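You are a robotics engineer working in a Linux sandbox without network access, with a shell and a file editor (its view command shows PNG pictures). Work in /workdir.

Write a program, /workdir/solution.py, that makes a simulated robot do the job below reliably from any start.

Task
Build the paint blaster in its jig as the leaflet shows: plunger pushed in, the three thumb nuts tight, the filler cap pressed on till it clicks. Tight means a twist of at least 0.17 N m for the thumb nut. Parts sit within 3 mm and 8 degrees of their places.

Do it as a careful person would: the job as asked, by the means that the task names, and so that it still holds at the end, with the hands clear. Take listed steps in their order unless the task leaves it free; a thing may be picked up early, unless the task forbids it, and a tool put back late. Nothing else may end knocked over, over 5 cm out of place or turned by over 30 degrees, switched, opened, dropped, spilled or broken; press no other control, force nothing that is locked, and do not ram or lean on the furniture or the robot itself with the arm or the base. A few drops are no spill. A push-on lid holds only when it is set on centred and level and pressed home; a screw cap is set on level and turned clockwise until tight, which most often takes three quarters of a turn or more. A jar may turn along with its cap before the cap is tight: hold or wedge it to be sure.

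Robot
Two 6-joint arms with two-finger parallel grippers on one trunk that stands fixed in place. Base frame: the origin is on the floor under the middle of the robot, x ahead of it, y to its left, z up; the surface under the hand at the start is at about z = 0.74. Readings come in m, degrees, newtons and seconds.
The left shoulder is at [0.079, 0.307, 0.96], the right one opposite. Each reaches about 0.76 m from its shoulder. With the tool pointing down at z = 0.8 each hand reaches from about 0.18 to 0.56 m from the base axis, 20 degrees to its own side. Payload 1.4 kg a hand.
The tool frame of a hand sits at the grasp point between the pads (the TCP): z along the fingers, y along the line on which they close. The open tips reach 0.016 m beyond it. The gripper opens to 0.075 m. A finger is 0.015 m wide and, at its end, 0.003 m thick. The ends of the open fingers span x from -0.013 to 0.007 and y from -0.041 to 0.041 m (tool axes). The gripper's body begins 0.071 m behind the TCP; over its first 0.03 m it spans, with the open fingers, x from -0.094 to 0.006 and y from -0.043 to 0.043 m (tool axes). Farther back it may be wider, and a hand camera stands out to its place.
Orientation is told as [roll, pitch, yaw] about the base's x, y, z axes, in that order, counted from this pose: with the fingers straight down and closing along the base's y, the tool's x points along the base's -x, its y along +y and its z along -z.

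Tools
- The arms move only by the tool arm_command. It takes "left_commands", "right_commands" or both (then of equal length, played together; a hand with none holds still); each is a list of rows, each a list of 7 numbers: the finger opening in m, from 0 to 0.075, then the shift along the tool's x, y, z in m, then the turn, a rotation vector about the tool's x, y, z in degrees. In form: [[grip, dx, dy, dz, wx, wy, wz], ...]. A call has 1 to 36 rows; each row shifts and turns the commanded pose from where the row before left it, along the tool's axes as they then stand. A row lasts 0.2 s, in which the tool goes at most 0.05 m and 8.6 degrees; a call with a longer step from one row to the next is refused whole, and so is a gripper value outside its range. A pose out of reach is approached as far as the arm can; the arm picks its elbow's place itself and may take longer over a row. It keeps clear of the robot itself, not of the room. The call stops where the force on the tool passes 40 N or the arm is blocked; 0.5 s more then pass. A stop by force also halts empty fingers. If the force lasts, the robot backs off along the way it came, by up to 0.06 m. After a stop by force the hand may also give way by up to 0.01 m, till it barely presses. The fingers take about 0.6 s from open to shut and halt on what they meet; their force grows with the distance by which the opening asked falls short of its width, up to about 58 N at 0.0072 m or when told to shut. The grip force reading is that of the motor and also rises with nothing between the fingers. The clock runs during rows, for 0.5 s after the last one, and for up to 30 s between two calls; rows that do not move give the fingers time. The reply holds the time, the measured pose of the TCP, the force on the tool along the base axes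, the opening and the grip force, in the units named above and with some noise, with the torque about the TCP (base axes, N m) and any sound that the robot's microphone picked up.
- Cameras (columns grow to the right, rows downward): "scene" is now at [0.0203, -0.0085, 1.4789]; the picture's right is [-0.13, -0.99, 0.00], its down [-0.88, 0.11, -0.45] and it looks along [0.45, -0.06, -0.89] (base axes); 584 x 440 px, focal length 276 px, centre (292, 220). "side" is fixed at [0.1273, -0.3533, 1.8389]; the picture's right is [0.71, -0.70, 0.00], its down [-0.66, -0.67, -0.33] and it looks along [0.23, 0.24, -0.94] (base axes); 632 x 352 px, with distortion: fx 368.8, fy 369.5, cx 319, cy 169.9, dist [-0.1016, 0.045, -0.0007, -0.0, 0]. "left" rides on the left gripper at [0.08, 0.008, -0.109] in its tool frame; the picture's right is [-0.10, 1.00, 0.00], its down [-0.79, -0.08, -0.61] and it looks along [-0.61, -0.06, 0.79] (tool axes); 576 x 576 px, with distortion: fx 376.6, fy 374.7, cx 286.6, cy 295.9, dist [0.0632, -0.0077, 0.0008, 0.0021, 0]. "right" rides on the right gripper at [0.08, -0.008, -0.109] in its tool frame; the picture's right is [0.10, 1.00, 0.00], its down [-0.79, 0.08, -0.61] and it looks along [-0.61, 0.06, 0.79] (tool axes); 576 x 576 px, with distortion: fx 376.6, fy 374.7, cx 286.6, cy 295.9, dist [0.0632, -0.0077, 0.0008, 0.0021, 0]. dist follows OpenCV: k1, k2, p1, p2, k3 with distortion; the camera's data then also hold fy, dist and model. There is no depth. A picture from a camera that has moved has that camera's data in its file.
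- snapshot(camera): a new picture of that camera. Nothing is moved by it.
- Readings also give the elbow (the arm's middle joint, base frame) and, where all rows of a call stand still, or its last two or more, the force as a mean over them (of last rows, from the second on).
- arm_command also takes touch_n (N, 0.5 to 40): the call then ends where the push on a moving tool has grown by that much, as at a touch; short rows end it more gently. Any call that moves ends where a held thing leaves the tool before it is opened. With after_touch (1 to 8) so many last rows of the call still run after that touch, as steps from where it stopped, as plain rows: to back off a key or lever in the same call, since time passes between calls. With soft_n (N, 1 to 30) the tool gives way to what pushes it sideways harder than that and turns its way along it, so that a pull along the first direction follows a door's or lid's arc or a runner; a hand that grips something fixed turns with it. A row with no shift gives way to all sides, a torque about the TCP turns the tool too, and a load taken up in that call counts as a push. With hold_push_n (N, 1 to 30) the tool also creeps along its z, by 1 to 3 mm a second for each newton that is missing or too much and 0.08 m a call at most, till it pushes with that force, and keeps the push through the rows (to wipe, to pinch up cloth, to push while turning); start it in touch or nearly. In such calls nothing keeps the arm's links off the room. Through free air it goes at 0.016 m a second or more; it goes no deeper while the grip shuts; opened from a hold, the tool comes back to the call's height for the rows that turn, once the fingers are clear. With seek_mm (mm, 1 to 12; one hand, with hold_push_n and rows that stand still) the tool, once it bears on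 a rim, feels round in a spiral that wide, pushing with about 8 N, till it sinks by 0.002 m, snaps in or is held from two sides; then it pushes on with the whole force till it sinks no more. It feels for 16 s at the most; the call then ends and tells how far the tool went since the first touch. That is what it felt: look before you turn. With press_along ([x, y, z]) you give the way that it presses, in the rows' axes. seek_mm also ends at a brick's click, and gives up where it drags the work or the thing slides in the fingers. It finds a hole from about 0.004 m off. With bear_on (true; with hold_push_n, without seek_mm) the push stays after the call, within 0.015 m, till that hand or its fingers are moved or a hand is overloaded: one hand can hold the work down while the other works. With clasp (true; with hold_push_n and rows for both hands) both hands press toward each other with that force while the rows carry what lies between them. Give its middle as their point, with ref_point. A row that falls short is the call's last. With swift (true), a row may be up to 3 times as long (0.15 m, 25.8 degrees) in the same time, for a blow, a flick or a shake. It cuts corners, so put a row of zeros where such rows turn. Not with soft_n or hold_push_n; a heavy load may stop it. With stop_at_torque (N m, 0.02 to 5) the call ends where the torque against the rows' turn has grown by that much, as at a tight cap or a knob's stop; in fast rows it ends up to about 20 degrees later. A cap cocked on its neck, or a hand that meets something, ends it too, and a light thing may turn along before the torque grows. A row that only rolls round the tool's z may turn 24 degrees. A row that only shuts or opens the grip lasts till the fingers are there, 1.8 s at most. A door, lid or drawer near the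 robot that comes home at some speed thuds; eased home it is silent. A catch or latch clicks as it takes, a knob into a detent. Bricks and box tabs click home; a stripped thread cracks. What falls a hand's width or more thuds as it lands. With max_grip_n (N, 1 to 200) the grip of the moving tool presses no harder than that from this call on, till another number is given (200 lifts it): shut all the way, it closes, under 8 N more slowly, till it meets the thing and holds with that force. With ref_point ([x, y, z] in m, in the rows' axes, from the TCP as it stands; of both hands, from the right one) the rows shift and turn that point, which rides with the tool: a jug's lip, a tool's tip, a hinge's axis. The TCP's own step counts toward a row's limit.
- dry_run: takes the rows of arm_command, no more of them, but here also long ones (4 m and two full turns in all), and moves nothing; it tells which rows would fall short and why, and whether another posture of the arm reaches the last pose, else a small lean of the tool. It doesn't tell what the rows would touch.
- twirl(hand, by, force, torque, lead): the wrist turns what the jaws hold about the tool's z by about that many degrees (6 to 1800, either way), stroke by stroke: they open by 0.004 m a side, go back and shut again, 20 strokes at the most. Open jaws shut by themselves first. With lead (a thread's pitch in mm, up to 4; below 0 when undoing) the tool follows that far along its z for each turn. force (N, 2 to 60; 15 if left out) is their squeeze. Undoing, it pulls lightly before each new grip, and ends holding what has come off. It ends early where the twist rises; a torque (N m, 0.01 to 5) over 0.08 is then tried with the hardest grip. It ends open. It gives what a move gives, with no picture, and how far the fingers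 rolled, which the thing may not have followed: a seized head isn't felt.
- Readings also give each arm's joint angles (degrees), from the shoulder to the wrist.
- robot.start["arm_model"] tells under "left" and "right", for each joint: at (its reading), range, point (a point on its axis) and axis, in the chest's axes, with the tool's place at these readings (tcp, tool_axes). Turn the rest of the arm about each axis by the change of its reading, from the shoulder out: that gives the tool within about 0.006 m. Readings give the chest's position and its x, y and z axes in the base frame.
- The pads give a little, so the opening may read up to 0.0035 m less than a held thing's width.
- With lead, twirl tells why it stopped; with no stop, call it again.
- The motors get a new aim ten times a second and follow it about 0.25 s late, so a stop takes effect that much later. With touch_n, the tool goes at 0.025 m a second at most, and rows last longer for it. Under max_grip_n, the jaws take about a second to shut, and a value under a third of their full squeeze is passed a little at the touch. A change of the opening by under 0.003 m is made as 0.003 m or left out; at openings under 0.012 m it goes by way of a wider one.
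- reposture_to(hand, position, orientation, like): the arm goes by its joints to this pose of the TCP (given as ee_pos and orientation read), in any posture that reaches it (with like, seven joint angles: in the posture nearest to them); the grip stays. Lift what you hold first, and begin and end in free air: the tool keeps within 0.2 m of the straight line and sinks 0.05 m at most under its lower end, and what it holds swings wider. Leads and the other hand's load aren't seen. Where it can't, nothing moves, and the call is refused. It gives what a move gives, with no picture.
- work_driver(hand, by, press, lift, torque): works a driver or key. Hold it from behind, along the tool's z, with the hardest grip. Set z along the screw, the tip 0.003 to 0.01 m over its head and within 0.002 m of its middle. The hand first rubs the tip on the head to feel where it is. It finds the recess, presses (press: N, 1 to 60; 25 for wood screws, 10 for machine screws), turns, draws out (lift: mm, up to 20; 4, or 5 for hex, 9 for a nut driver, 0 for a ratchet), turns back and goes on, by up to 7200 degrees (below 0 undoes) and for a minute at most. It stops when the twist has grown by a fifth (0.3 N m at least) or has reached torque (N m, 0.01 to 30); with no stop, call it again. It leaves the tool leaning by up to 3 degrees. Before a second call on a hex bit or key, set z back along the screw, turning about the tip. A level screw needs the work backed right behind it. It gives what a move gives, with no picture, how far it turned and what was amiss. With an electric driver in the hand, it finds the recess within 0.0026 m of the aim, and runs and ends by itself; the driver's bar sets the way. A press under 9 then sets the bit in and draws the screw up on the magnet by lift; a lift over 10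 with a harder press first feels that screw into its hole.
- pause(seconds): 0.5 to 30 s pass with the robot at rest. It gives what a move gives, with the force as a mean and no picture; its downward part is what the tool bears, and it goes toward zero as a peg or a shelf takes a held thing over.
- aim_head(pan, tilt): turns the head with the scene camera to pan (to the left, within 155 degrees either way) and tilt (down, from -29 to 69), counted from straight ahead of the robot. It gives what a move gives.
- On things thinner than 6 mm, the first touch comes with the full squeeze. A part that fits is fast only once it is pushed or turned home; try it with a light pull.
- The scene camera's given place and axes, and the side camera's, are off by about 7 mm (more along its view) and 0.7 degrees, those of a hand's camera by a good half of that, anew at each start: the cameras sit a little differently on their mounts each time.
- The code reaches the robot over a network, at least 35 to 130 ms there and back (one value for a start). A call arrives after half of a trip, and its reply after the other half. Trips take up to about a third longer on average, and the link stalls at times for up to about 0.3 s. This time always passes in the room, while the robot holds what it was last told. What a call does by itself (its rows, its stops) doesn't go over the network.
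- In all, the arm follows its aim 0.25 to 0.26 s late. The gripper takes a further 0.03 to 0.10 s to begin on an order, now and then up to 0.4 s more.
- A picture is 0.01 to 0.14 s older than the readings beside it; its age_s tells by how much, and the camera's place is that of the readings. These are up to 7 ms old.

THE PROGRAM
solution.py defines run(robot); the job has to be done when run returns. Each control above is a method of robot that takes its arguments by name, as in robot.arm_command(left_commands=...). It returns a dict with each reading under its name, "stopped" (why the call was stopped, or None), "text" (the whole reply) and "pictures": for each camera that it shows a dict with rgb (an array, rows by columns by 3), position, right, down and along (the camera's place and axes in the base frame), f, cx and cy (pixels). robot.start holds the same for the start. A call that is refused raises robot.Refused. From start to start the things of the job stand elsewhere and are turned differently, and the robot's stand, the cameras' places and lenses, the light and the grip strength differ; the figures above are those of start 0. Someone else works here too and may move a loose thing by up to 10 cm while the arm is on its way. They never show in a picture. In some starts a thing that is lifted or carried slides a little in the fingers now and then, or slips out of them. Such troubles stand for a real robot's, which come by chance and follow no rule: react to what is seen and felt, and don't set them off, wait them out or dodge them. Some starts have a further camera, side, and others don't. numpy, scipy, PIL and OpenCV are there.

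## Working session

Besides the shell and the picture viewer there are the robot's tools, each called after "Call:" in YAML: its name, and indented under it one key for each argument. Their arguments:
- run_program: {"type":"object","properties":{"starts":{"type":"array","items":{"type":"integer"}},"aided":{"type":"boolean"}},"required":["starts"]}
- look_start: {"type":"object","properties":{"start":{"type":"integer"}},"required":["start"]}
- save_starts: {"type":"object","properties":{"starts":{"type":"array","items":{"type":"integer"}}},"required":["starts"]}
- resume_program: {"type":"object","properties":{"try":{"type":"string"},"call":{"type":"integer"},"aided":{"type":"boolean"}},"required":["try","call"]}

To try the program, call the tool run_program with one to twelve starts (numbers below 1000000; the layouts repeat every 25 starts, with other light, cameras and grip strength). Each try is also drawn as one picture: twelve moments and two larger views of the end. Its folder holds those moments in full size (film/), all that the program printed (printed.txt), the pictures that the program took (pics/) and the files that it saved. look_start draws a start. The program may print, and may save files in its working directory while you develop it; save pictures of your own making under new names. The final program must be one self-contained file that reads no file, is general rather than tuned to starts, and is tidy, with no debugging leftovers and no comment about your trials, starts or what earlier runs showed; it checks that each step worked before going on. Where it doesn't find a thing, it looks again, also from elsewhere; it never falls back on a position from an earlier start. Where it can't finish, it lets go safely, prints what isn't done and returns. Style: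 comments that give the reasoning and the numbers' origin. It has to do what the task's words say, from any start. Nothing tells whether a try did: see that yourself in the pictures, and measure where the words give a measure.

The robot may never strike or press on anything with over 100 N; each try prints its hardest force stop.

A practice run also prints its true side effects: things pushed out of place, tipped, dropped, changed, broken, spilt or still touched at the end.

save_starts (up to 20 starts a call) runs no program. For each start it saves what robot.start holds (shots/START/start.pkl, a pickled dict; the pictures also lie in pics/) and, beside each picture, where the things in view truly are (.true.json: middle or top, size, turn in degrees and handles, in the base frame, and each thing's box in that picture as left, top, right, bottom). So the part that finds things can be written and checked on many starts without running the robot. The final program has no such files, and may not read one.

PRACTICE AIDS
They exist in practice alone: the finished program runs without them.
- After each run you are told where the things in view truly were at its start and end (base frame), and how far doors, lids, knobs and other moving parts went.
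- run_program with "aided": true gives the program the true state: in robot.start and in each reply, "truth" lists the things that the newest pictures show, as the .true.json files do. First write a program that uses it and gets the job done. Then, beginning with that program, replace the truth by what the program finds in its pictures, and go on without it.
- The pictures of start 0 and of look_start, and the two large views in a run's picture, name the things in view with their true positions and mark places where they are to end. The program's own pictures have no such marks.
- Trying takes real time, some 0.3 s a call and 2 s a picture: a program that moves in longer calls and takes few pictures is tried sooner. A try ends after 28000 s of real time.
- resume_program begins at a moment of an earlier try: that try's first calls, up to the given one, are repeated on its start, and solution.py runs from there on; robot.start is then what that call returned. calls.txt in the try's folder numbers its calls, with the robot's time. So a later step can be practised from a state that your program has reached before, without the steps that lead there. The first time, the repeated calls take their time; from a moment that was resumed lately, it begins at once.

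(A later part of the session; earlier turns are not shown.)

Call:
run_program:
  starts: [150,151,152,153,154,155,156,157]
  aided: true

```text
start 150: the program ran to its end; ended at 1421 s after 591 calls; force stops 0; side effects: none; picture: runs/031_start150/film.png
truly, at the start (base frame, m): pump cylinder middle [0.588, -0.409, 0.754], turned 24.0 degrees; blaster plunger middle [0.611, 0.346, 0.754], turned -15.0 degrees; valve block middle [0.475, -0.384, 0.753], turned 169.0 degrees; blaster barrel middle [0.414, -0.397, 0.748], turned -111.0 degrees; nozzle middle [0.401, -0.601, 0.749], turned -147.0 degrees; blaster trigger middle [0.618, -0.057, 0.746], turned 73.0 degrees; trigger spring middle [0.623, -0.001, 0.746], turned -49.0 degrees; air chamber middle [0.616, -0.149, 0.753], turned -68.0 degrees; blaster tank middle [0.515, 0.153, 0.761], turned -11.0 degrees; blaster cover middle [0.347, 0.196, 0.754], turned -93.0 degrees; filler cap middle [0.288, -0.17, 0.746], turned -65.0 degrees; thumb nut middle [0.342, -0.365, 0.745], turned 109.0 degrees; thumb nut middle [0.28, -0.013, 0.745], turned -135.0 degrees; thumb nut middle [0.246, -0.43, 0.745], turned -69.0 degrees; studded blaster shell middle [0.425, -0.084, 0.771], turned -90.0 degrees
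truly, at the end (base frame, m): pump cylinder middle [0.451, -0.132, 0.765], turned -91.0 degrees; blaster plunger middle [0.45, -0.176, 0.765], turned -91.0 degrees; valve block middle [0.465, -0.072, 0.763], turned -91.0 degrees; blaster barrel middle [0.482, -0.127, 0.765], turned -90.0 degrees; nozzle middle [0.481, -0.194, 0.765], turned -91.0 degrees; blaster trigger middle [0.435, -0.038, 0.765], turned -92.0 degrees; air chamber middle [0.4, 0.004, 0.764], turned -104.0 degrees; blaster tank middle [0.524, -0.08, 0.769], turned -91.0 degrees; blaster cover middle [0.426, -0.083, 0.779], turned -90.0 degrees; filler cap middle [0.528, -0.096, 0.788], turned -63.0 degrees; thumb nut middle [0.485, 0.003, 0.788], turned 128.0 degrees; thumb nut middle [0.463, -0.186, 0.788], turned -92.0 degrees; thumb nut middle [0.365, 0.012, 0.788], turned -70.0 degrees; plunger rest middle [0.566, 0.318, 0.745], turned -113.0 degrees
The blaster is built.
calls 591 cpu 121 MB 250

start 151: the program ran to its end; ended at 1640 s after 710 calls; force stops 0; side effects: none; picture: runs/031_start151/film.png
truly, at the start (base frame, m): pump cylinder middle [0.39, -0.368, 0.754], turned -8.0 degrees; blaster plunger middle [0.512, 0.405, 0.749], turned -14.0 degrees; valve block middle [0.498, -0.49, 0.753], turned 121.0 degrees; blaster barrel middle [0.319, -0.425, 0.748], turned 166.0 degrees; nozzle middle [0.24, -0.283, 0.749], turned 74.0 degrees; blaster trigger middle [0.616, -0.312, 0.746], turned -14.0 degrees; trigger spring middle [0.409, 0.353, 0.746], turned -115.0 degrees; air chamber middle [0.536, -0.303, 0.753], turned -172.0 degrees; blaster tank middle [0.488, 0.118, 0.761], turned 153.0 degrees; blaster cover middle [0.303, 0.196, 0.754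], turned 91.0 degrees; filler cap middle [0.369, -0.287, 0.746], turned -104.0 degrees; thumb nut middle [0.551, -0.238, 0.745], turned -101.0 degrees; thumb nut middle [0.376, -0.48, 0.745], turned 137.0 degrees; thumb nut middle [0.475, -0.423, 0.745], turned -131.0 degrees; studded blaster shell middle [0.375, -0.084, 0.771], turned -90.0 degrees; plunger rest middle [0.5, 0.265, 0.745], turned -90.0 degrees
truly, at the end (base frame, m): pump cylinder middle [0.401, -0.132, 0.765], turned -90.0 degrees; blaster plunger middle [0.401, -0.177, 0.765], turned -91.0 degrees; valve block middle [0.415, -0.072, 0.763], turned -90.0 degrees; blaster barrel middle [0.432, -0.127, 0.765], turned -90.0 degrees; blaster trigger middle [0.385, -0.038, 0.765], turned -89.0 degrees; air chamber middle [0.35, 0.003, 0.764], turned 77.0 degrees; blaster tank middle [0.474, -0.08, 0.769], turned -90.0 degrees; blaster cover middle [0.376, -0.084, 0.779], turned -90.0 degrees; filler cap middle [0.479, -0.095, 0.788], turned -16.0 degrees; thumb nut middle [0.434, 0.003, 0.788], turned -59.0 degrees; thumb nut middle [0.314, 0.011, 0.788], turned 161.0 degrees; thumb nut middle [0.414, -0.186, 0.788], turned -106.0 degrees; plunger rest middle [0.5, 0.265, 0.745], turned -90.0 degrees
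The blaster is built.
calls 710 cpu 125 MB 261

start 152: the program ran to its end; ended at 1950 s after 796 calls; force stops 0; side effects: none; picture: runs/031_start152/film.png
truly, at the start (base frame, m): pump cylinder middle [0.6, -0.335, 0.754], turned 72.0 degrees; blaster plunger middle [0.594, 0.433, 0.75], turned -95.0 degrees; valve block middle [0.444, -0.454, 0.753], turned 97.0 degrees; blaster barrel middle [0.488, -0.302, 0.748], turned 6.0 degrees; nozzle middle [0.352, -0.375, 0.749], turned -126.0 degrees; blaster trigger middle [0.418, -0.264, 0.746], turned -164.0 degrees; trigger spring middle [0.509, 0.146, 0.746], turned -169.0 degrees; air chamber middle [0.455, -0.374, 0.753], turned -59.0 degrees; blaster tank middle [0.598, 0.181, 0.761], turned -156.0 degrees; blaster cover middle [0.396, 0.302, 0.754], turned -103.0 degrees; filler cap middle [0.359, -0.263, 0.746], turned -113.0 degrees; thumb nut middle [0.344, 0.139, 0.745], turned -11.0 degrees; thumb nut middle [0.311, -0.051, 0.745], turned -37.0 degrees; thumb nut middle [0.346, -0.137, 0.745], turned 109.0 degrees; studded blaster shell middle [0.475, -0.034, 0.771], turned -90.0 degrees
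truly, at the end (base frame, m): pump cylinder middle [0.501, -0.082, 0.765], turned -90.0 degrees; blaster plunger middle [0.5, -0.127, 0.765], turned -90.0 degrees; valve block middle [0.515, -0.021, 0.763], turned -91.0 degrees; blaster barrel middle [0.531, -0.076, 0.765], turned 90.0 degrees; nozzle middle [0.531, -0.143, 0.765], turned -90.0 degrees; blaster trigger middle [0.485, 0.013, 0.765], turned -90.0 degrees; air chamber middle [0.45, 0.054, 0.764], turned -103.0 degrees; blaster tank middle [0.574, -0.03, 0.769], turned -91.0 degrees; blaster cover middle [0.476, -0.033, 0.779], turned -91.0 degrees; filler cap middle [0.579, -0.045, 0.788], turned -82.0 degrees; thumb nut middle [0.535, 0.053, 0.788], turned -52.0 degrees; thumb nut middle [0.415, 0.062, 0.788], turned -108.0 degrees; thumb nut middle [0.513, -0.135, 0.788], turned 147.0 degrees
valve block: stopped in row 4 (right hand): the held thing left the tool; the commanded pose is now the measured one; trying again
plunger: the plunger is not where it was; trying again
plunger: the plunger is not where it was; trying again
spring: the spring does not go down in its place; trying again
tank: the tank does not go down in its place; trying again
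The blaster is built.
calls 796 cpu 192 MB 258

start 153: the program ran to its end; ended at 749 s after 357 calls; force stops 0; side effects: none; picture: runs/031_start153/film.png
truly, at the start (base frame, m): pump cylinder middle [0.647, -0.145, 0.754], turned 158.0 degrees; blaster plunger middle [0.725, 0.449, 0.749], turned 109.0 degrees; valve block middle [0.607, -0.334, 0.753], turned 121.0 degrees; blaster barrel middle [0.501, -0.291, 0.748], turned -148.0 degrees; nozzle middle [0.333, -0.1, 0.749], turned 129.0 degrees; blaster trigger middle [0.548, -0.125, 0.746], turned -161.0 degrees; trigger spring middle [0.542, 0.291, 0.746], turned 136.0 degrees; air chamber middle [0.47, -0.152, 0.753], turned 49.0 degrees; blaster tank middle [0.659, 0.294, 0.761], turned -93.0 degrees; blaster cover middle [0.425, 0.403, 0.754], turned 91.0 degrees; filler cap middle [0.351, -0.18, 0.746], turned -96.0 degrees; thumb nut middle [0.336, 0.125, 0.745], turned -83.0 degrees; thumb nut middle [0.344, 0.06, 0.745], turned -108.0 degrees; thumb nut middle [0.447, -0.099, 0.745], turned 173.0 degrees; studded blaster shell middle [0.475, 0.116, 0.771], turned -90.0 degrees; plunger rest middle [0.6, 0.465, 0.745], turned -90.0 degrees
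truly, at the end (base frame, m): pump cylinder middle [0.5, 0.068, 0.765], turned -90.0 degrees; blaster plunger middle [0.698, 0.433, 0.749], turned 95.0 degrees; valve block middle [0.514, 0.128, 0.764], turned -90.0 degrees; blaster barrel middle [0.501, -0.291, 0.748], turned -148.0 degrees; nozzle middle [0.333, -0.1, 0.749], turned 129.0 degrees; blaster trigger middle [0.548, -0.125, 0.746], turned -161.0 degrees; trigger spring middle [0.542, 0.291, 0.746], turned 136.0 degrees; air chamber middle [0.448, 0.202, 0.764], turned 77.0 degrees; blaster tank middle [0.659, 0.294, 0.761], turned -93.0 degrees; blaster cover middle [0.425, 0.403, 0.754], turned 91.0 degrees; filler cap middle [0.351, -0.18, 0.746], turned -96.0 degrees; thumb nut middle [0.336, 0.125, 0.745], turned -83.0 degrees; thumb nut middle [0.344, 0.06, 0.745], turned -108.0 degrees; thumb nut middle [0.447, -0.099, 0.745], turned 173.0 degrees; plunger rest middle [0.6, 0.465, 0.745], turned -90.0 degrees
plunger: the plunger is not where it was; trying again
plunger: the plunger is not where it was; trying again
plunger: the plunger is not where it was; trying again
plunger: the plunger is not where it was; trying again
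Stopped: the plunger is nowhere to be seen
Not fitted: plunger, nozzle, barrel, spring, trigger, tank, cover, thumb nut, thumb nut, thumb nut, filler cap
calls 357 cpu 156 MB 270

start 154: the program ran to its end; ended at 1659 s after 690 calls; force stops 0; side effects: none; picture: runs/031_start154/film.png
truly, at the start (base frame, m): pump cylinder middle [0.614, -0.063, 0.754], turned -79.0 degrees; blaster plunger middle [0.481, 0.301, 0.749], turned 79.0 degrees; valve block middle [0.484, -0.266, 0.753], turned 46.0 degrees; blaster barrel middle [0.34, -0.438, 0.748], turned 106.0 degrees; nozzle middle [0.61, -0.141, 0.749], turned 152.0 degrees; blaster trigger middle [0.68, -0.371, 0.746], turned 30.0 degrees; trigger spring middle [0.644, 0.098, 0.746], turned -178.0 degrees; air chamber middle [0.366, -0.233, 0.753], turned -2.0 degrees; blaster tank middle [0.259, 0.01, 0.761], turned -119.0 degrees; blaster cover middle [0.348, 0.344, 0.754], turned -91.0 degrees; filler cap middle [0.428, -0.382, 0.746], turned 77.0 degrees; thumb nut middle [0.558, -0.229, 0.745], turned -12.0 degrees; thumb nut middle [0.495, -0.344, 0.745], turned -152.0 degrees; thumb nut middle [0.584, -0.297, 0.745], turned 35.0 degrees; studded blaster shell middle [0.425, 0.016, 0.771], turned -90.0 degrees
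truly, at the end (base frame, m): pump cylinder middle [0.451, -0.031, 0.765], turned -90.0 degrees; blaster plunger middle [0.451, -0.076, 0.765], turned -90.0 degrees; valve block middle [0.465, 0.029, 0.763], turned -90.0 degrees; blaster barrel middle [0.482, -0.027, 0.765], turned -90.0 degrees; nozzle middle [0.482, -0.093, 0.765], turned -90.0 degrees; blaster trigger middle [0.435, 0.062, 0.765], turned -88.0 degrees; trigger spring middle [0.461, 0.082, 0.765], turned -90.0 degrees; air chamber middle [0.4, 0.104, 0.764], turned -103.0 degrees; blaster tank middle [0.524, 0.02, 0.769], turned -91.0 degrees; blaster cover middle [0.426, 0.017, 0.779], turned -90.0 degrees; filler cap middle [0.529, 0.005, 0.788], turned 154.0 degrees; thumb nut middle [0.485, 0.103, 0.788], turned -47.0 degrees; thumb nut middle [0.463, -0.086, 0.788], turned -60.0 degrees; thumb nut middle [0.365, 0.112, 0.788], turned 100.0 degrees; plunger rest middle [0.55, 0.365, 0.745], turned -90.0 degrees
cover: the cover does not go down in its place; trying again
The blaster is built.
calls 690 cpu 136 MB 260

start 155: the program ran to its end; ended at 1452 s after 614 calls; force stops 0; side effects: none; picture: runs/031_start155/film.png
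truly, at the start (base frame, m): pump cylinder middle [0.579, -0.362, 0.754], turned 77.0 degrees; blaster plunger middle [0.568, 0.166, 0.749], turned -71.0 degrees; valve block middle [0.469, -0.324, 0.753], turned 69.0 degrees; blaster barrel middle [0.458, -0.242, 0.748], turned 70.0 degrees; nozzle middle [0.239, -0.146, 0.749], turned 146.0 degrees; blaster trigger middle [0.23, -0.002, 0.746], turned -145.0 degrees; air chamber middle [0.546, -0.241, 0.753], turned 56.0 degrees; blaster tank middle [0.396, 0.394, 0.761], turned 63.0 degrees; blaster cover middle [0.235, 0.306, 0.754], turned -101.0 degrees; filler cap middle [0.539, -0.189, 0.746], turned 105.0 degrees; thumb nut middle [0.358, -0.241, 0.745], turned -55.0 degrees; thumb nut middle [0.564, -0.079, 0.745], turned -6.0 degrees; thumb nut middle [0.449, -0.429, 0.745], turned -16.0 degrees; studded blaster shell middle [0.375, 0.016, 0.771], turned -90.0 degrees; plunger rest middle [0.5, 0.365, 0.745], turned -90.0 degrees
truly, at the end (base frame, m): pump cylinder middle [0.4, -0.032, 0.765], turned -91.0 degrees; blaster plunger middle [0.4, -0.079, 0.765], turned -90.0 degrees; valve block middle [0.415, 0.028, 0.763], turned -90.0 degrees; blaster barrel middle [0.431, -0.027, 0.765], turned 90.0 degrees; nozzle middle [0.431, -0.094, 0.765], turned -90.0 degrees; blaster trigger middle [0.385, 0.063, 0.765], turned -91.0 degrees; air chamber middle [0.35, 0.104, 0.764], turned 76.0 degrees; blaster tank middle [0.474, 0.019, 0.769], turned -91.0 degrees; blaster cover middle [0.375, 0.017, 0.779], turned -90.0 degrees; filler cap middle [0.478, 0.004, 0.788], turned 161.0 degrees; thumb nut middle [0.413, -0.086, 0.788], turned -9.0 degrees; thumb nut middle [0.434, 0.103, 0.788], turned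 27.0 degrees; thumb nut middle [0.315, 0.112, 0.788], turned 66.0 degrees; plunger rest middle [0.5, 0.365, 0.745], turned -90.0 degrees
spring: stopped in row 5 (left hand): the held thing left the tool; the commanded pose is now the measured one; trying again
The blaster is built.
calls 614 cpu 113 MB 249

start 156: the program ran to its end; ended at 1490 s after 617 calls; force stops 0; side effects: none; picture: runs/031_start156/film.png
truly, at the start (base frame, m): pump cylinder middle [0.36, -0.304, 0.754], turned 79.0 degrees; blaster plunger middle [0.609, 0.397, 0.752], turned 171.0 degrees; valve block middle [0.589, -0.379, 0.753], turned -53.0 degrees; blaster barrel middle [0.522, -0.232, 0.748], turned 148.0 degrees; nozzle middle [0.281, -0.154, 0.749], turned -129.0 degrees; blaster trigger middle [0.407, -0.521, 0.746], turned 179.0 degrees; trigger spring middle [0.648, 0.256, 0.746], turned -152.0 degrees; air chamber middle [0.628, -0.458, 0.753], turned -145.0 degrees; blaster tank middle [0.561, 0.181, 0.761], turned -134.0 degrees; blaster cover middle [0.382, 0.27, 0.754], turned 98.0 degrees; filler cap middle [0.476, -0.314, 0.746], turned -7.0 degrees; thumb nut middle [0.288, -0.03, 0.745], turned -51.0 degrees; thumb nut middle [0.363, -0.415, 0.745], turned 72.0 degrees; thumb nut middle [0.474, -0.42, 0.745], turned -170.0 degrees; studded blaster shell middle [0.425, -0.034, 0.771], turned -90.0 degrees
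truly, at the end (base frame, m): pump cylinder middle [0.451, -0.082, 0.765], turned -91.0 degrees; blaster plunger middle [0.45, -0.128, 0.765], turned -91.0 degrees; valve block middle [0.465, -0.022, 0.763], turned -91.0 degrees; blaster barrel middle [0.482, -0.078, 0.765], turned -91.0 degrees; nozzle middle [0.481, -0.144, 0.765], turned -91.0 degrees; blaster trigger middle [0.435, 0.012, 0.765], turned -91.0 degrees; trigger spring middle [0.46, 0.031, 0.765], turned -90.0 degrees; air chamber middle [0.4, 0.053, 0.764], turned -103.0 degrees; blaster tank middle [0.524, -0.031, 0.769], turned -90.0 degrees; blaster cover middle [0.426, -0.034, 0.779], turned -91.0 degrees; filler cap middle [0.529, -0.046, 0.788], turned 55.0 degrees; thumb nut middle [0.485, 0.052, 0.788], turned 63.0 degrees; thumb nut middle [0.463, -0.137, 0.788], turned 105.0 degrees; thumb nut middle [0.365, 0.061, 0.788], turned -149.0 degrees; plunger rest middle [0.546, 0.37, 0.745], turned -107.0 degrees
The blaster is built.
calls 617 cpu 130 MB 248

start 157: the program ran to its end; ended at 1412 s after 592 calls; force stops 0; side effects: none; picture: runs/031_start157/film.png
truly, at the start (base frame, m): pump cylinder middle [0.51, -0.282, 0.754], turned -36.0 degrees; blaster plunger middle [0.737, 0.169, 0.749], turned 164.0 degrees; valve block middle [0.658, -0.425, 0.753], turned 126.0 degrees; blaster barrel middle [0.397, -0.409, 0.748], turned 130.0 degrees; nozzle middle [0.348, -0.26, 0.749], turned 49.0 degrees; blaster trigger middle [0.289, -0.26, 0.746], turned 153.0 degrees; trigger spring middle [0.33, 0.128, 0.746], turned 18.0 degrees; air chamber middle [0.613, -0.287, 0.753], turned 136.0 degrees; blaster tank middle [0.567, 0.185, 0.761],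 turned -148.0 degrees; blaster cover middle [0.372, 0.295, 0.754], turned -119.0 degrees; filler cap middle [0.288, -0.443, 0.746], turned -28.0 degrees; thumb nut middle [0.43, -0.486, 0.745], turned 98.0 degrees; thumb nut middle [0.624, -0.223, 0.745], turned -68.0 degrees; thumb nut middle [0.376, -0.489, 0.745], turned -19.0 degrees; studded blaster shell middle [0.425, -0.034, 0.771], turned -90.0 degrees; blaster leaflet middle [0.785, -0.131, 0.873], turned -92.0 degrees
truly, at the end (base frame, m): pump cylinder middle [0.451, -0.082, 0.765], turned -91.0 degrees; blaster plunger middle [0.451, -0.129, 0.765], turned -91.0 degrees; valve block middle [0.465, -0.022, 0.763], turned -91.0 degrees; blaster barrel middle [0.482, -0.077, 0.765], turned -90.0 degrees; blaster trigger middle [0.435, 0.012, 0.765], turned -91.0 degrees; air chamber middle [0.4, 0.054, 0.764], turned 77.0 degrees; blaster tank middle [0.524, -0.031, 0.769], turned -92.0 degrees; blaster cover middle [0.425, -0.032, 0.779], turned -90.0 degrees; filler cap middle [0.528, -0.046, 0.788], turned 10.0 degrees; thumb nut middle [0.463, -0.136, 0.788], turned 146.0 degrees; thumb nut middle [0.485, 0.053, 0.788], turned -13.0 degrees; thumb nut middle [0.365, 0.062, 0.788], turned 14.0 degrees; plunger rest middle [0.55, 0.315, 0.745], turned -90.0 degrees
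The blaster is built.
calls 592 cpu 114 MB 258
```

```bash
cd /workdir/dev; python fin.py 031; python trig.py 031 | sed -E 's/( -?[0-9]+){6,}( -?[0-9]+)/ ...\2/g'; W=260 ./P 031_start153 110 400 "PLAN|AGAIN|nudge|FOUND|take|touched|at |width"
```

```text
031_start150 cylin@591(-1,0,0 y-1 t0) plung@591(-2,0,0 y-1 t75) block@591(0,0,0 y-1 t0) barre@591(-1,0,0 y0 t0) nozzl@591(-1,0,0 y-1 t0) trigg@591(-1,1,0 y-2 t1) sprin@369(0,1,0 y0 t0) chamb@591(-2,1,0 y-1 t0) tank@591(-1,1,0 y-1 t0) cover@591(-1,1,0 y0 t0) cap@591(0,0,-11 y27 t0)
031_start151 cylin@710(-1,0,0 y0 t0) plung@710(-1,0,0 y-1 t104) block@710(0,0,0 y0 t0) barre@710(-1,0,0 y0 t0) nozzl@710(-1,0,0 y0 t0) trigg@710(-1,1,0 y1 t0) sprin@710(0,1,0 y0 t22) chamb@710(0,1,0 y0 t0) tank@710(-1,1,0 y0 t0) cover@710(0,1,0 y0 t0) cap@710(-2,0,-11 y74 t0)
031_start152 cylin@796(-1,0,0 y0 t0) plung@796(-1,0,0 y0 t105) block@796(-1,0,0 y-1 t0) barre@796(-2,0,0 y0 t0) nozzl@796(-2,0,0 y0 t0) trigg@796(-2,1,0 y0 t1) sprin@501(-1,1,0 y0 t0) chamb@796(-2,1,0 y0 t0) tank@796(-1,1,0 y-1 t0) cover@796(-1,1,0 y-1 t0) cap@796(-2,0,-11 y8 t0)
031_start153 cylin@357(-1,0,0 y0 t0) block@357(0,-1,1 y0 t0) chamb@357(0,-1,0 y0 t0)
031_start154 cylin@690(-2,0,0 y0 t0) plung@690(-2,0,0 y0 t15) block@690(-1,0,0 y0 t0) barre@690(-1,0,0 y0 t0) nozzl@690(-2,0,0 y0 t0) trigg@690(-1,1,0 y2 t1) sprin@690(0,1,0 y0 t22) chamb@690(-2,1,0 y0 t0) tank@690(-1,1,0 y-1 t0) cover@690(-1,1,0 y0 t0) cap@690(-2,0,-11 y64 t0)
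031_start155 cylin@614(-1,0,0 y-1 t0) plung@614(1,0,0 y0 t15) block@614(0,0,0 y0 t0) barre@614(-1,0,0 y0 t0) nozzl@614(-1,0,0 y0 t0) trigg@614(-2,1,0 y-1 t1) sprin@378(-1,0,0 y0 t22) chamb@614(-2,1,0 y-1 t0) tank@614(0,1,0 y-1 t0) cover@614(-1,0,0 y0 t0) cap@614(0,0,-11 y71 t0)
031_start156 cylin@617(-1,0,0 y-1 t0) plung@617(0,0,0 y-1 t15) block@617(0,0,0 y-1 t0) barre@617(0,0,0 y-1 t0) nozzl@617(-1,0,0 y-1 t0) trigg@617(-1,1,0 y-1 t1) sprin@617(1,0,0 y0 t22) chamb@617(0,1,0 y0 t0) tank@617(0,1,0 y0 t0) cover@617(0,1,0 y-1 t0) cap@617(0,0,-11 y-35 t0)
031_start157 cylin@592(-1,0,0 y-1 t0) plung@592(1,0,0 y-1 t15) block@592(0,0,0 y-1 t0) barre@592(-1,0,0 y0 t0) nozzl@592(-1,0,0 y0 t0) trigg@592(-1,1,0 y-1 t1) sprin@592(0,1,0 y0 t22) chamb@592(-2,1,0 y0 t0) tank@592(0,1,0 y-2 t0) cover@592(-2,0,0 y0 t0) cap@592(0,0,-11 y-80 t0)
031_start150 P(right 10 16.40) 0 2 seen2.2 |tan |cov 1 2 |thu 1 2 |thu 1 2 1 2 1 |thu 0 -1 -2 |fil
031_start151 P(right 0 16.40) -1 1 seen1.65 |tan |cov |thu 0 1 0 |thu -1 0 -1 |thu ... -4 |fil -5 1
031_start152 P(right 20 16.40) 0 2 seen2.1 |tan 1 2 |tan 1 |cov 2 1 |thu 2 1 2 1 |thu 0 -1 |thu |fil -3 0
031_start153 
031_start154 P(right 20 16.40) -1 0 2 1 2 seen1.68 |tan |cov 1 2 1 |cov |thu 2 1 0 -1 |thu ... -2 |thu -3 -2 -1 |fil 2
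031_start155 P(right 10 16.40) 0 2 seen2.11 |tan |cov |thu 1 0 |thu 1 0 |thu ... -2 |fil -5 -3 -5 -1
031_start156 P(right 10 16.40) 0 2 seen2.03 |tan |cov 1 |thu ... -1 |thu |thu -2 -1 0 -1 -2 |fil -5 -2 -6 -2 -5 -1
031_start157 P(right 0 64) -1 1 seen2. |tan |cov |thu 2 1 2 1 |thu 0 1 0 |thu -1 0 -1 |fil
116 PLAN pump cylinder right 35 24.40 True
119 take pump cylinder 22 0.58 [-4.5 0.4 1.2 -0.4 -0.1 -0.5]
121 take pump cylinder 0 0.56 [0.4 0.2 0.6 -0.3 -0.1 -0]
122 touched 1.56
123 at [-0.6 0.3 -0.8 -0.1 0.1 -0]
124 width 22.40 24.40
146 nudge plunger (210, 60, 0) 30.59 0.00
148 take plunger 22 0.65 [-2.6 -1.8 0.4 -0.1 0.4 0.1]
150 take plunger 0 0.61 [1 0.2 -0.9 0.1 -0.2 0.2]
151 at [1.5 4.5 -3.7 -0.6 0 -0.2]
152 at [-1.4 0.3 -0.5 0.1 -0.1 0.1]
158 FOUND [('plunger', [693, 440, 748], (0.43), False), ('plunger', [698, 442, 748], (0.43), False), ('plunger', [694, 437, 748], (0.43), False), ('plunger', [699, 439, 748], (0.44), True)] MISSING []
158 nudge plunger (240, 60, -50) 77.50 52.79
160 take plunger 22 0.35 [5.5 0.8 -0.2 -0.3 -0.4 -2.2]
162 take plunger 0 0.29 [-1.7 -1.9 0.6 -0.3 -0.9 1.2]
162 AGAIN plunger the plunger is not where it was
169 FOUND [('plunger', [699, 439, 748], (0.37), False), ('plunger', [700, 439, 748], (0.37), False), ('plunger', [698, 441, 748], (0.37), False)] MISSING ['plunger']
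171 FOUND [('plunger', [699, 439, 748], (0.4), False), ('plunger', [700, 439, 748], (0.4), False), ('plunger', [698, 442, 748], (0.41), False)] MISSING ['plunger']
173 FOUND [('plunger', [699, 439, 748], (0.42), True), ('plunger', [700, 439, 748], (0.42), False), ('plunger', [698, 442, 748], (0.42), False)] MISSING []
173 nudge plunger (240, 60, -50) 77.82 52.79
175 take plunger 22 0.32 [5.3 0.3 0.6 -0.3 -0.4 -1.6]
177 take plunger 0 0.26 [-0.1 -0.6 0.5 0 -0.1 -1.3]
177 AGAIN plunger the plunger is not where it was
184 FOUND [('plunger', [699, 438, 748], (0.29), False), ('plunger', [699, 438, 748], (0.29), False), ('plunger', [699, 441, 748], (0.29), False)] MISSING ['plunger']
186 FOUND [('plunger', [702, 437, 748], (0.38), False), ('plunger', [699, 438, 748], (0.37), False), ('plunger', [699, 438, 748], (0.37), False)] MISSING ['plunger']
188 FOUND [('plunger', [702, 437, 748], (0.38), True), ('plunger', [699, 438, 748], (0.38), False), ('plunger', [699, 438, 748], (0.38), False)] MISSING []
188 nudge plunger (210, 30, -50) 78.62 52.79
190 take plunger 22 0.31 [6.6 3.9 0.6 -0.3 -0.2 -6.8]
192 take plunger 0 0.29 [-0.3 -1.9 0.2 -0.3 -0.9 1.5]
192 AGAIN plunger the plunger is not where it was
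199 FOUND [('plunger', [699, 438, 748], (0.24), False), ('plunger', [700, 438, 748], (0.24), False), ('plunger', [696, 441, 748], (0.24), False)] MISSING ['plunger']
201 FOUND [('plunger', [699, 438, 748], (0.26), False), ('plunger', [700, 438, 748], (0.26), False), ('plunger', [699, 442, 748], (0.26), False)] MISSING ['plunger']
203 FOUND [('plunger', [699, 438, 748], (0.27), False), ('plunger', [700, 438, 748], (0.27), False), ('plunger', [699, 442, 748], (0.27), False)] MISSING ['plunger']
249 FOUND [('plunger', [694, 438, 748], (0.29), True), ('plunger', [694, 436, 748], (0.29), False)] MISSING []
249 nudge plunger (240, 60, -50) 74.30 52.79
251 take plunger 22 0.33 [4.5 -4.5 0 -0.3 -0.4 -1.5]
253 take plunger 0 0.29 [1.1 -1.6 0.8 -0.2 -0.4 -0]
253 AGAIN plunger the plunger is not where it was
260 FOUND [('plunger', [699, 438, 748], (0.19), False), ('plunger', [700, 438, 748], (0.19), False), ('plunger', [697, 440, 748], (0.19), False)] MISSING ['plunger']
262 FOUND [('plunger', [699, 438, 748], (0.2), False), ('plunger', [700, 438, 748], (0.2), False), ('plunger', [699, 443, 748], (0.21), False)] MISSING ['plunger']
264 FOUND [('plunger', [699, 438, 748], (0.21), False), ('plunger', [700, 438, 748], (0.21), False), ('plunger', [699, 443, 748], (0.22), False)] MISSING ['plunger']
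310 FOUND [('plunger', [693, 439, 748], (0.24), False), ('plunger', [695, 436, 748], (0.23), False)] MISSING ['plunger']
356 FOUND [('plunger', [274, 418, 748], (0.26), False), ('plunger', [274, 354, 748], (0.28), False), ('plunger', [283, 111, 748], (0.23), False), ('plunger', [696, 443, 748], (0.23), False), ('plunger', [696, 439, 748], (0.24), False)] MISSING ['plunger']
```

```bash
cd /workdir; ls; ls src dev; wc -l src/*.py; cat src/i_job.py
```

```text
bak
dev
pics
runs
shots
solution.py
src
start0
tmp
dev:
P
R
ba.py
build.py
calls.py
cam.py
cmp.py
cover.py
cover2.py
ed.py
err2.py
errfit.py
exp_base.py
fin.py
fingerfit.py
fric.py
full_bench.py
gate.py
grasps.py
hintrate.py
hooks.py
hov.py
kin.py
lagfit.py
lagkal.py
lib.py
mem.py
mont.py
nuts.py
old_vision.py
p.py
partfit.py
parts_data.py
pl.py
prof.py
rect.py
refind.py
replay.py
rest.py
scores.py
seat.py
seeb.py
shellfit.py
shellfit2.py
side.py
slid.py
slips.py
spr.py
stiff.py
sweep.py
t.py
t2.py
t3.py
t4.py
t5.py
t6.py
tiltstat.py
tr.py
tra.py
trig.py
truth.py
two.py
x_fric.py
x_full.py
x_keep.py
x_nut.py
x_stiff.py
x_survey.py
x_try.py

src:
a_geom.py
b_vision.py
c_models.py
d_arm.py
e_bench.py
f_find.py
g_plan.py
h_handle.py
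i_job.py
   143 src/a_geom.py
   429 src/b_vision.py
   182 src/c_models.py
   261 src/d_arm.py
   240 src/e_bench.py
   215 src/f_find.py
   227 src/g_plan.py
   464 src/h_handle.py
    96 src/i_job.py
  2257 total
# ---------------------------------------------------------------------------------------------
# The job.
# ---------------------------------------------------------------------------------------------
def free_hands(bench):
    """Lays down what a hand still holds, and brings both hands up clear."""
    for arm in bench.arms:
        if part := arm.load:
            part.T = arm.tool @ arm.held
        if arm.holding:
            arm.move(shift(z=40) @ arm.tool, free=False)
            part.T = arm.tool @ arm.held
            mine = {(arm, arm.grasp): Hold(arm, arm.grasp, part.T, 14)}
            if laying := staging(bench, part, mine, mine)[2]:
                lay_down(bench, part, laying)
        elif part:
            # What has slipped out lies somewhere below.
            part.T = shift(z=floor(part.middle[None], bench.stands)[0] - lowest([part.body])) @ part.T
        if arm.load or lowest([(hand_shape(round(arm.width)), arm.tool)]) < CRUISE - 5:
            let_go(arm, 10)


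def install(bench, kind, seat):
    """Brings a part of that kind to its seat, whatever has to be looked for or tried again on the way."""
    doubtful, trouble = None, False
    for _ in range(14):
        try:
            if trouble:
                free_hands(bench)
            if doubtful or not bench.loose(kind):
                locate(bench, kind, doubtful)
            doubtful, trouble = None, False
            seatings = holds(bench, bench.loose(kind)[0], seat, seated=True)
            if not seatings:
                raise Failed(f'no hand can set the {kind.name} in its place')
            (_, first, end), part = min(((plan(bench, p, seatings), p) for p in bench.loose(kind)), key=lambda v: v[0][0])
            doubtful = part
            if first is None:
                nudge(bench, part)
                continue
            say('PLAN', kind.name, first.arm.name, first.grasp.lean, first.grasp.width, end in seatings.values())  # dev
            take(bench, part, first)
            lift(bench, first.arm)
            if end in seatings.values():
                return set_in(bench, part, end)
            lay_down(bench, part, end)
            doubtful = None
        except Again as why:
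            print(f'{kind.name}: {why}; trying again')
            say('AGAIN', kind.name, why)  # dev
            doubtful, trouble = None if isinstance(why, Replan) else doubtful, True
    raise Failed(f'the {kind.name} could not be fitted')


def mind(bench, kind, limit):
    """Plunger and trigger stay free to move, and wander a little as the shell is jogged. Gives whether it sits right."""
    try:
        return trim(bench, bench.fitted(kind), limit)
    except Again as why:
        print(f'{kind.name}: {why}')
        return False


def run(robot):
    bench = Bench(robot)
    steps = [(kind, kind.seats[ORDER[:i].count(kind)]) for i, kind in enumerate(ORDER)]
    astray = [BLADE, PLUNGER]
    try:
        for arm in bench.arms:
            bench.park(arm)
        bench.find_jig()
        survey(bench, ORDER)
        while steps:
            keep_state(bench, 14 - len(steps))  # dev
            kind, seat = steps[0]
            install(bench, kind, bench.jig @ seat)
            steps.pop(0)
            if kind is TRIGGER:
                mind(bench, BLADE, LIMITS[0])
            if kind in (COVER, NUT):
                mind(bench, PLUNGER, 1.5)
        # These limits leave 3 of the 8 degrees and 1.2 of the 3 mm for what the pictures may err by.
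        astray = [kind for kind, limit in ((BLADE, LIMITS[1]), (PLUNGER, 1.8)) if not mind(bench, kind, limit)]
    except (Again, Failed, robot.Refused) as why:
        print(f'Stopped: {why}')
    try:
        free_hands(bench)
        for arm in bench.arms:
            bench.park(arm)
    except (Again, robot.Refused) as why:
        print(f'The hands could not be drawn back: {why}')
    if steps:
        print('Not fitted: ' + ', '.join(kind.name for kind, _ in steps))
    elif astray:
        print('All parts are fitted, but these may not sit right: ' + ', '.join(kind.name for kind in astray))
    else:
        print('The blaster is built.')
```

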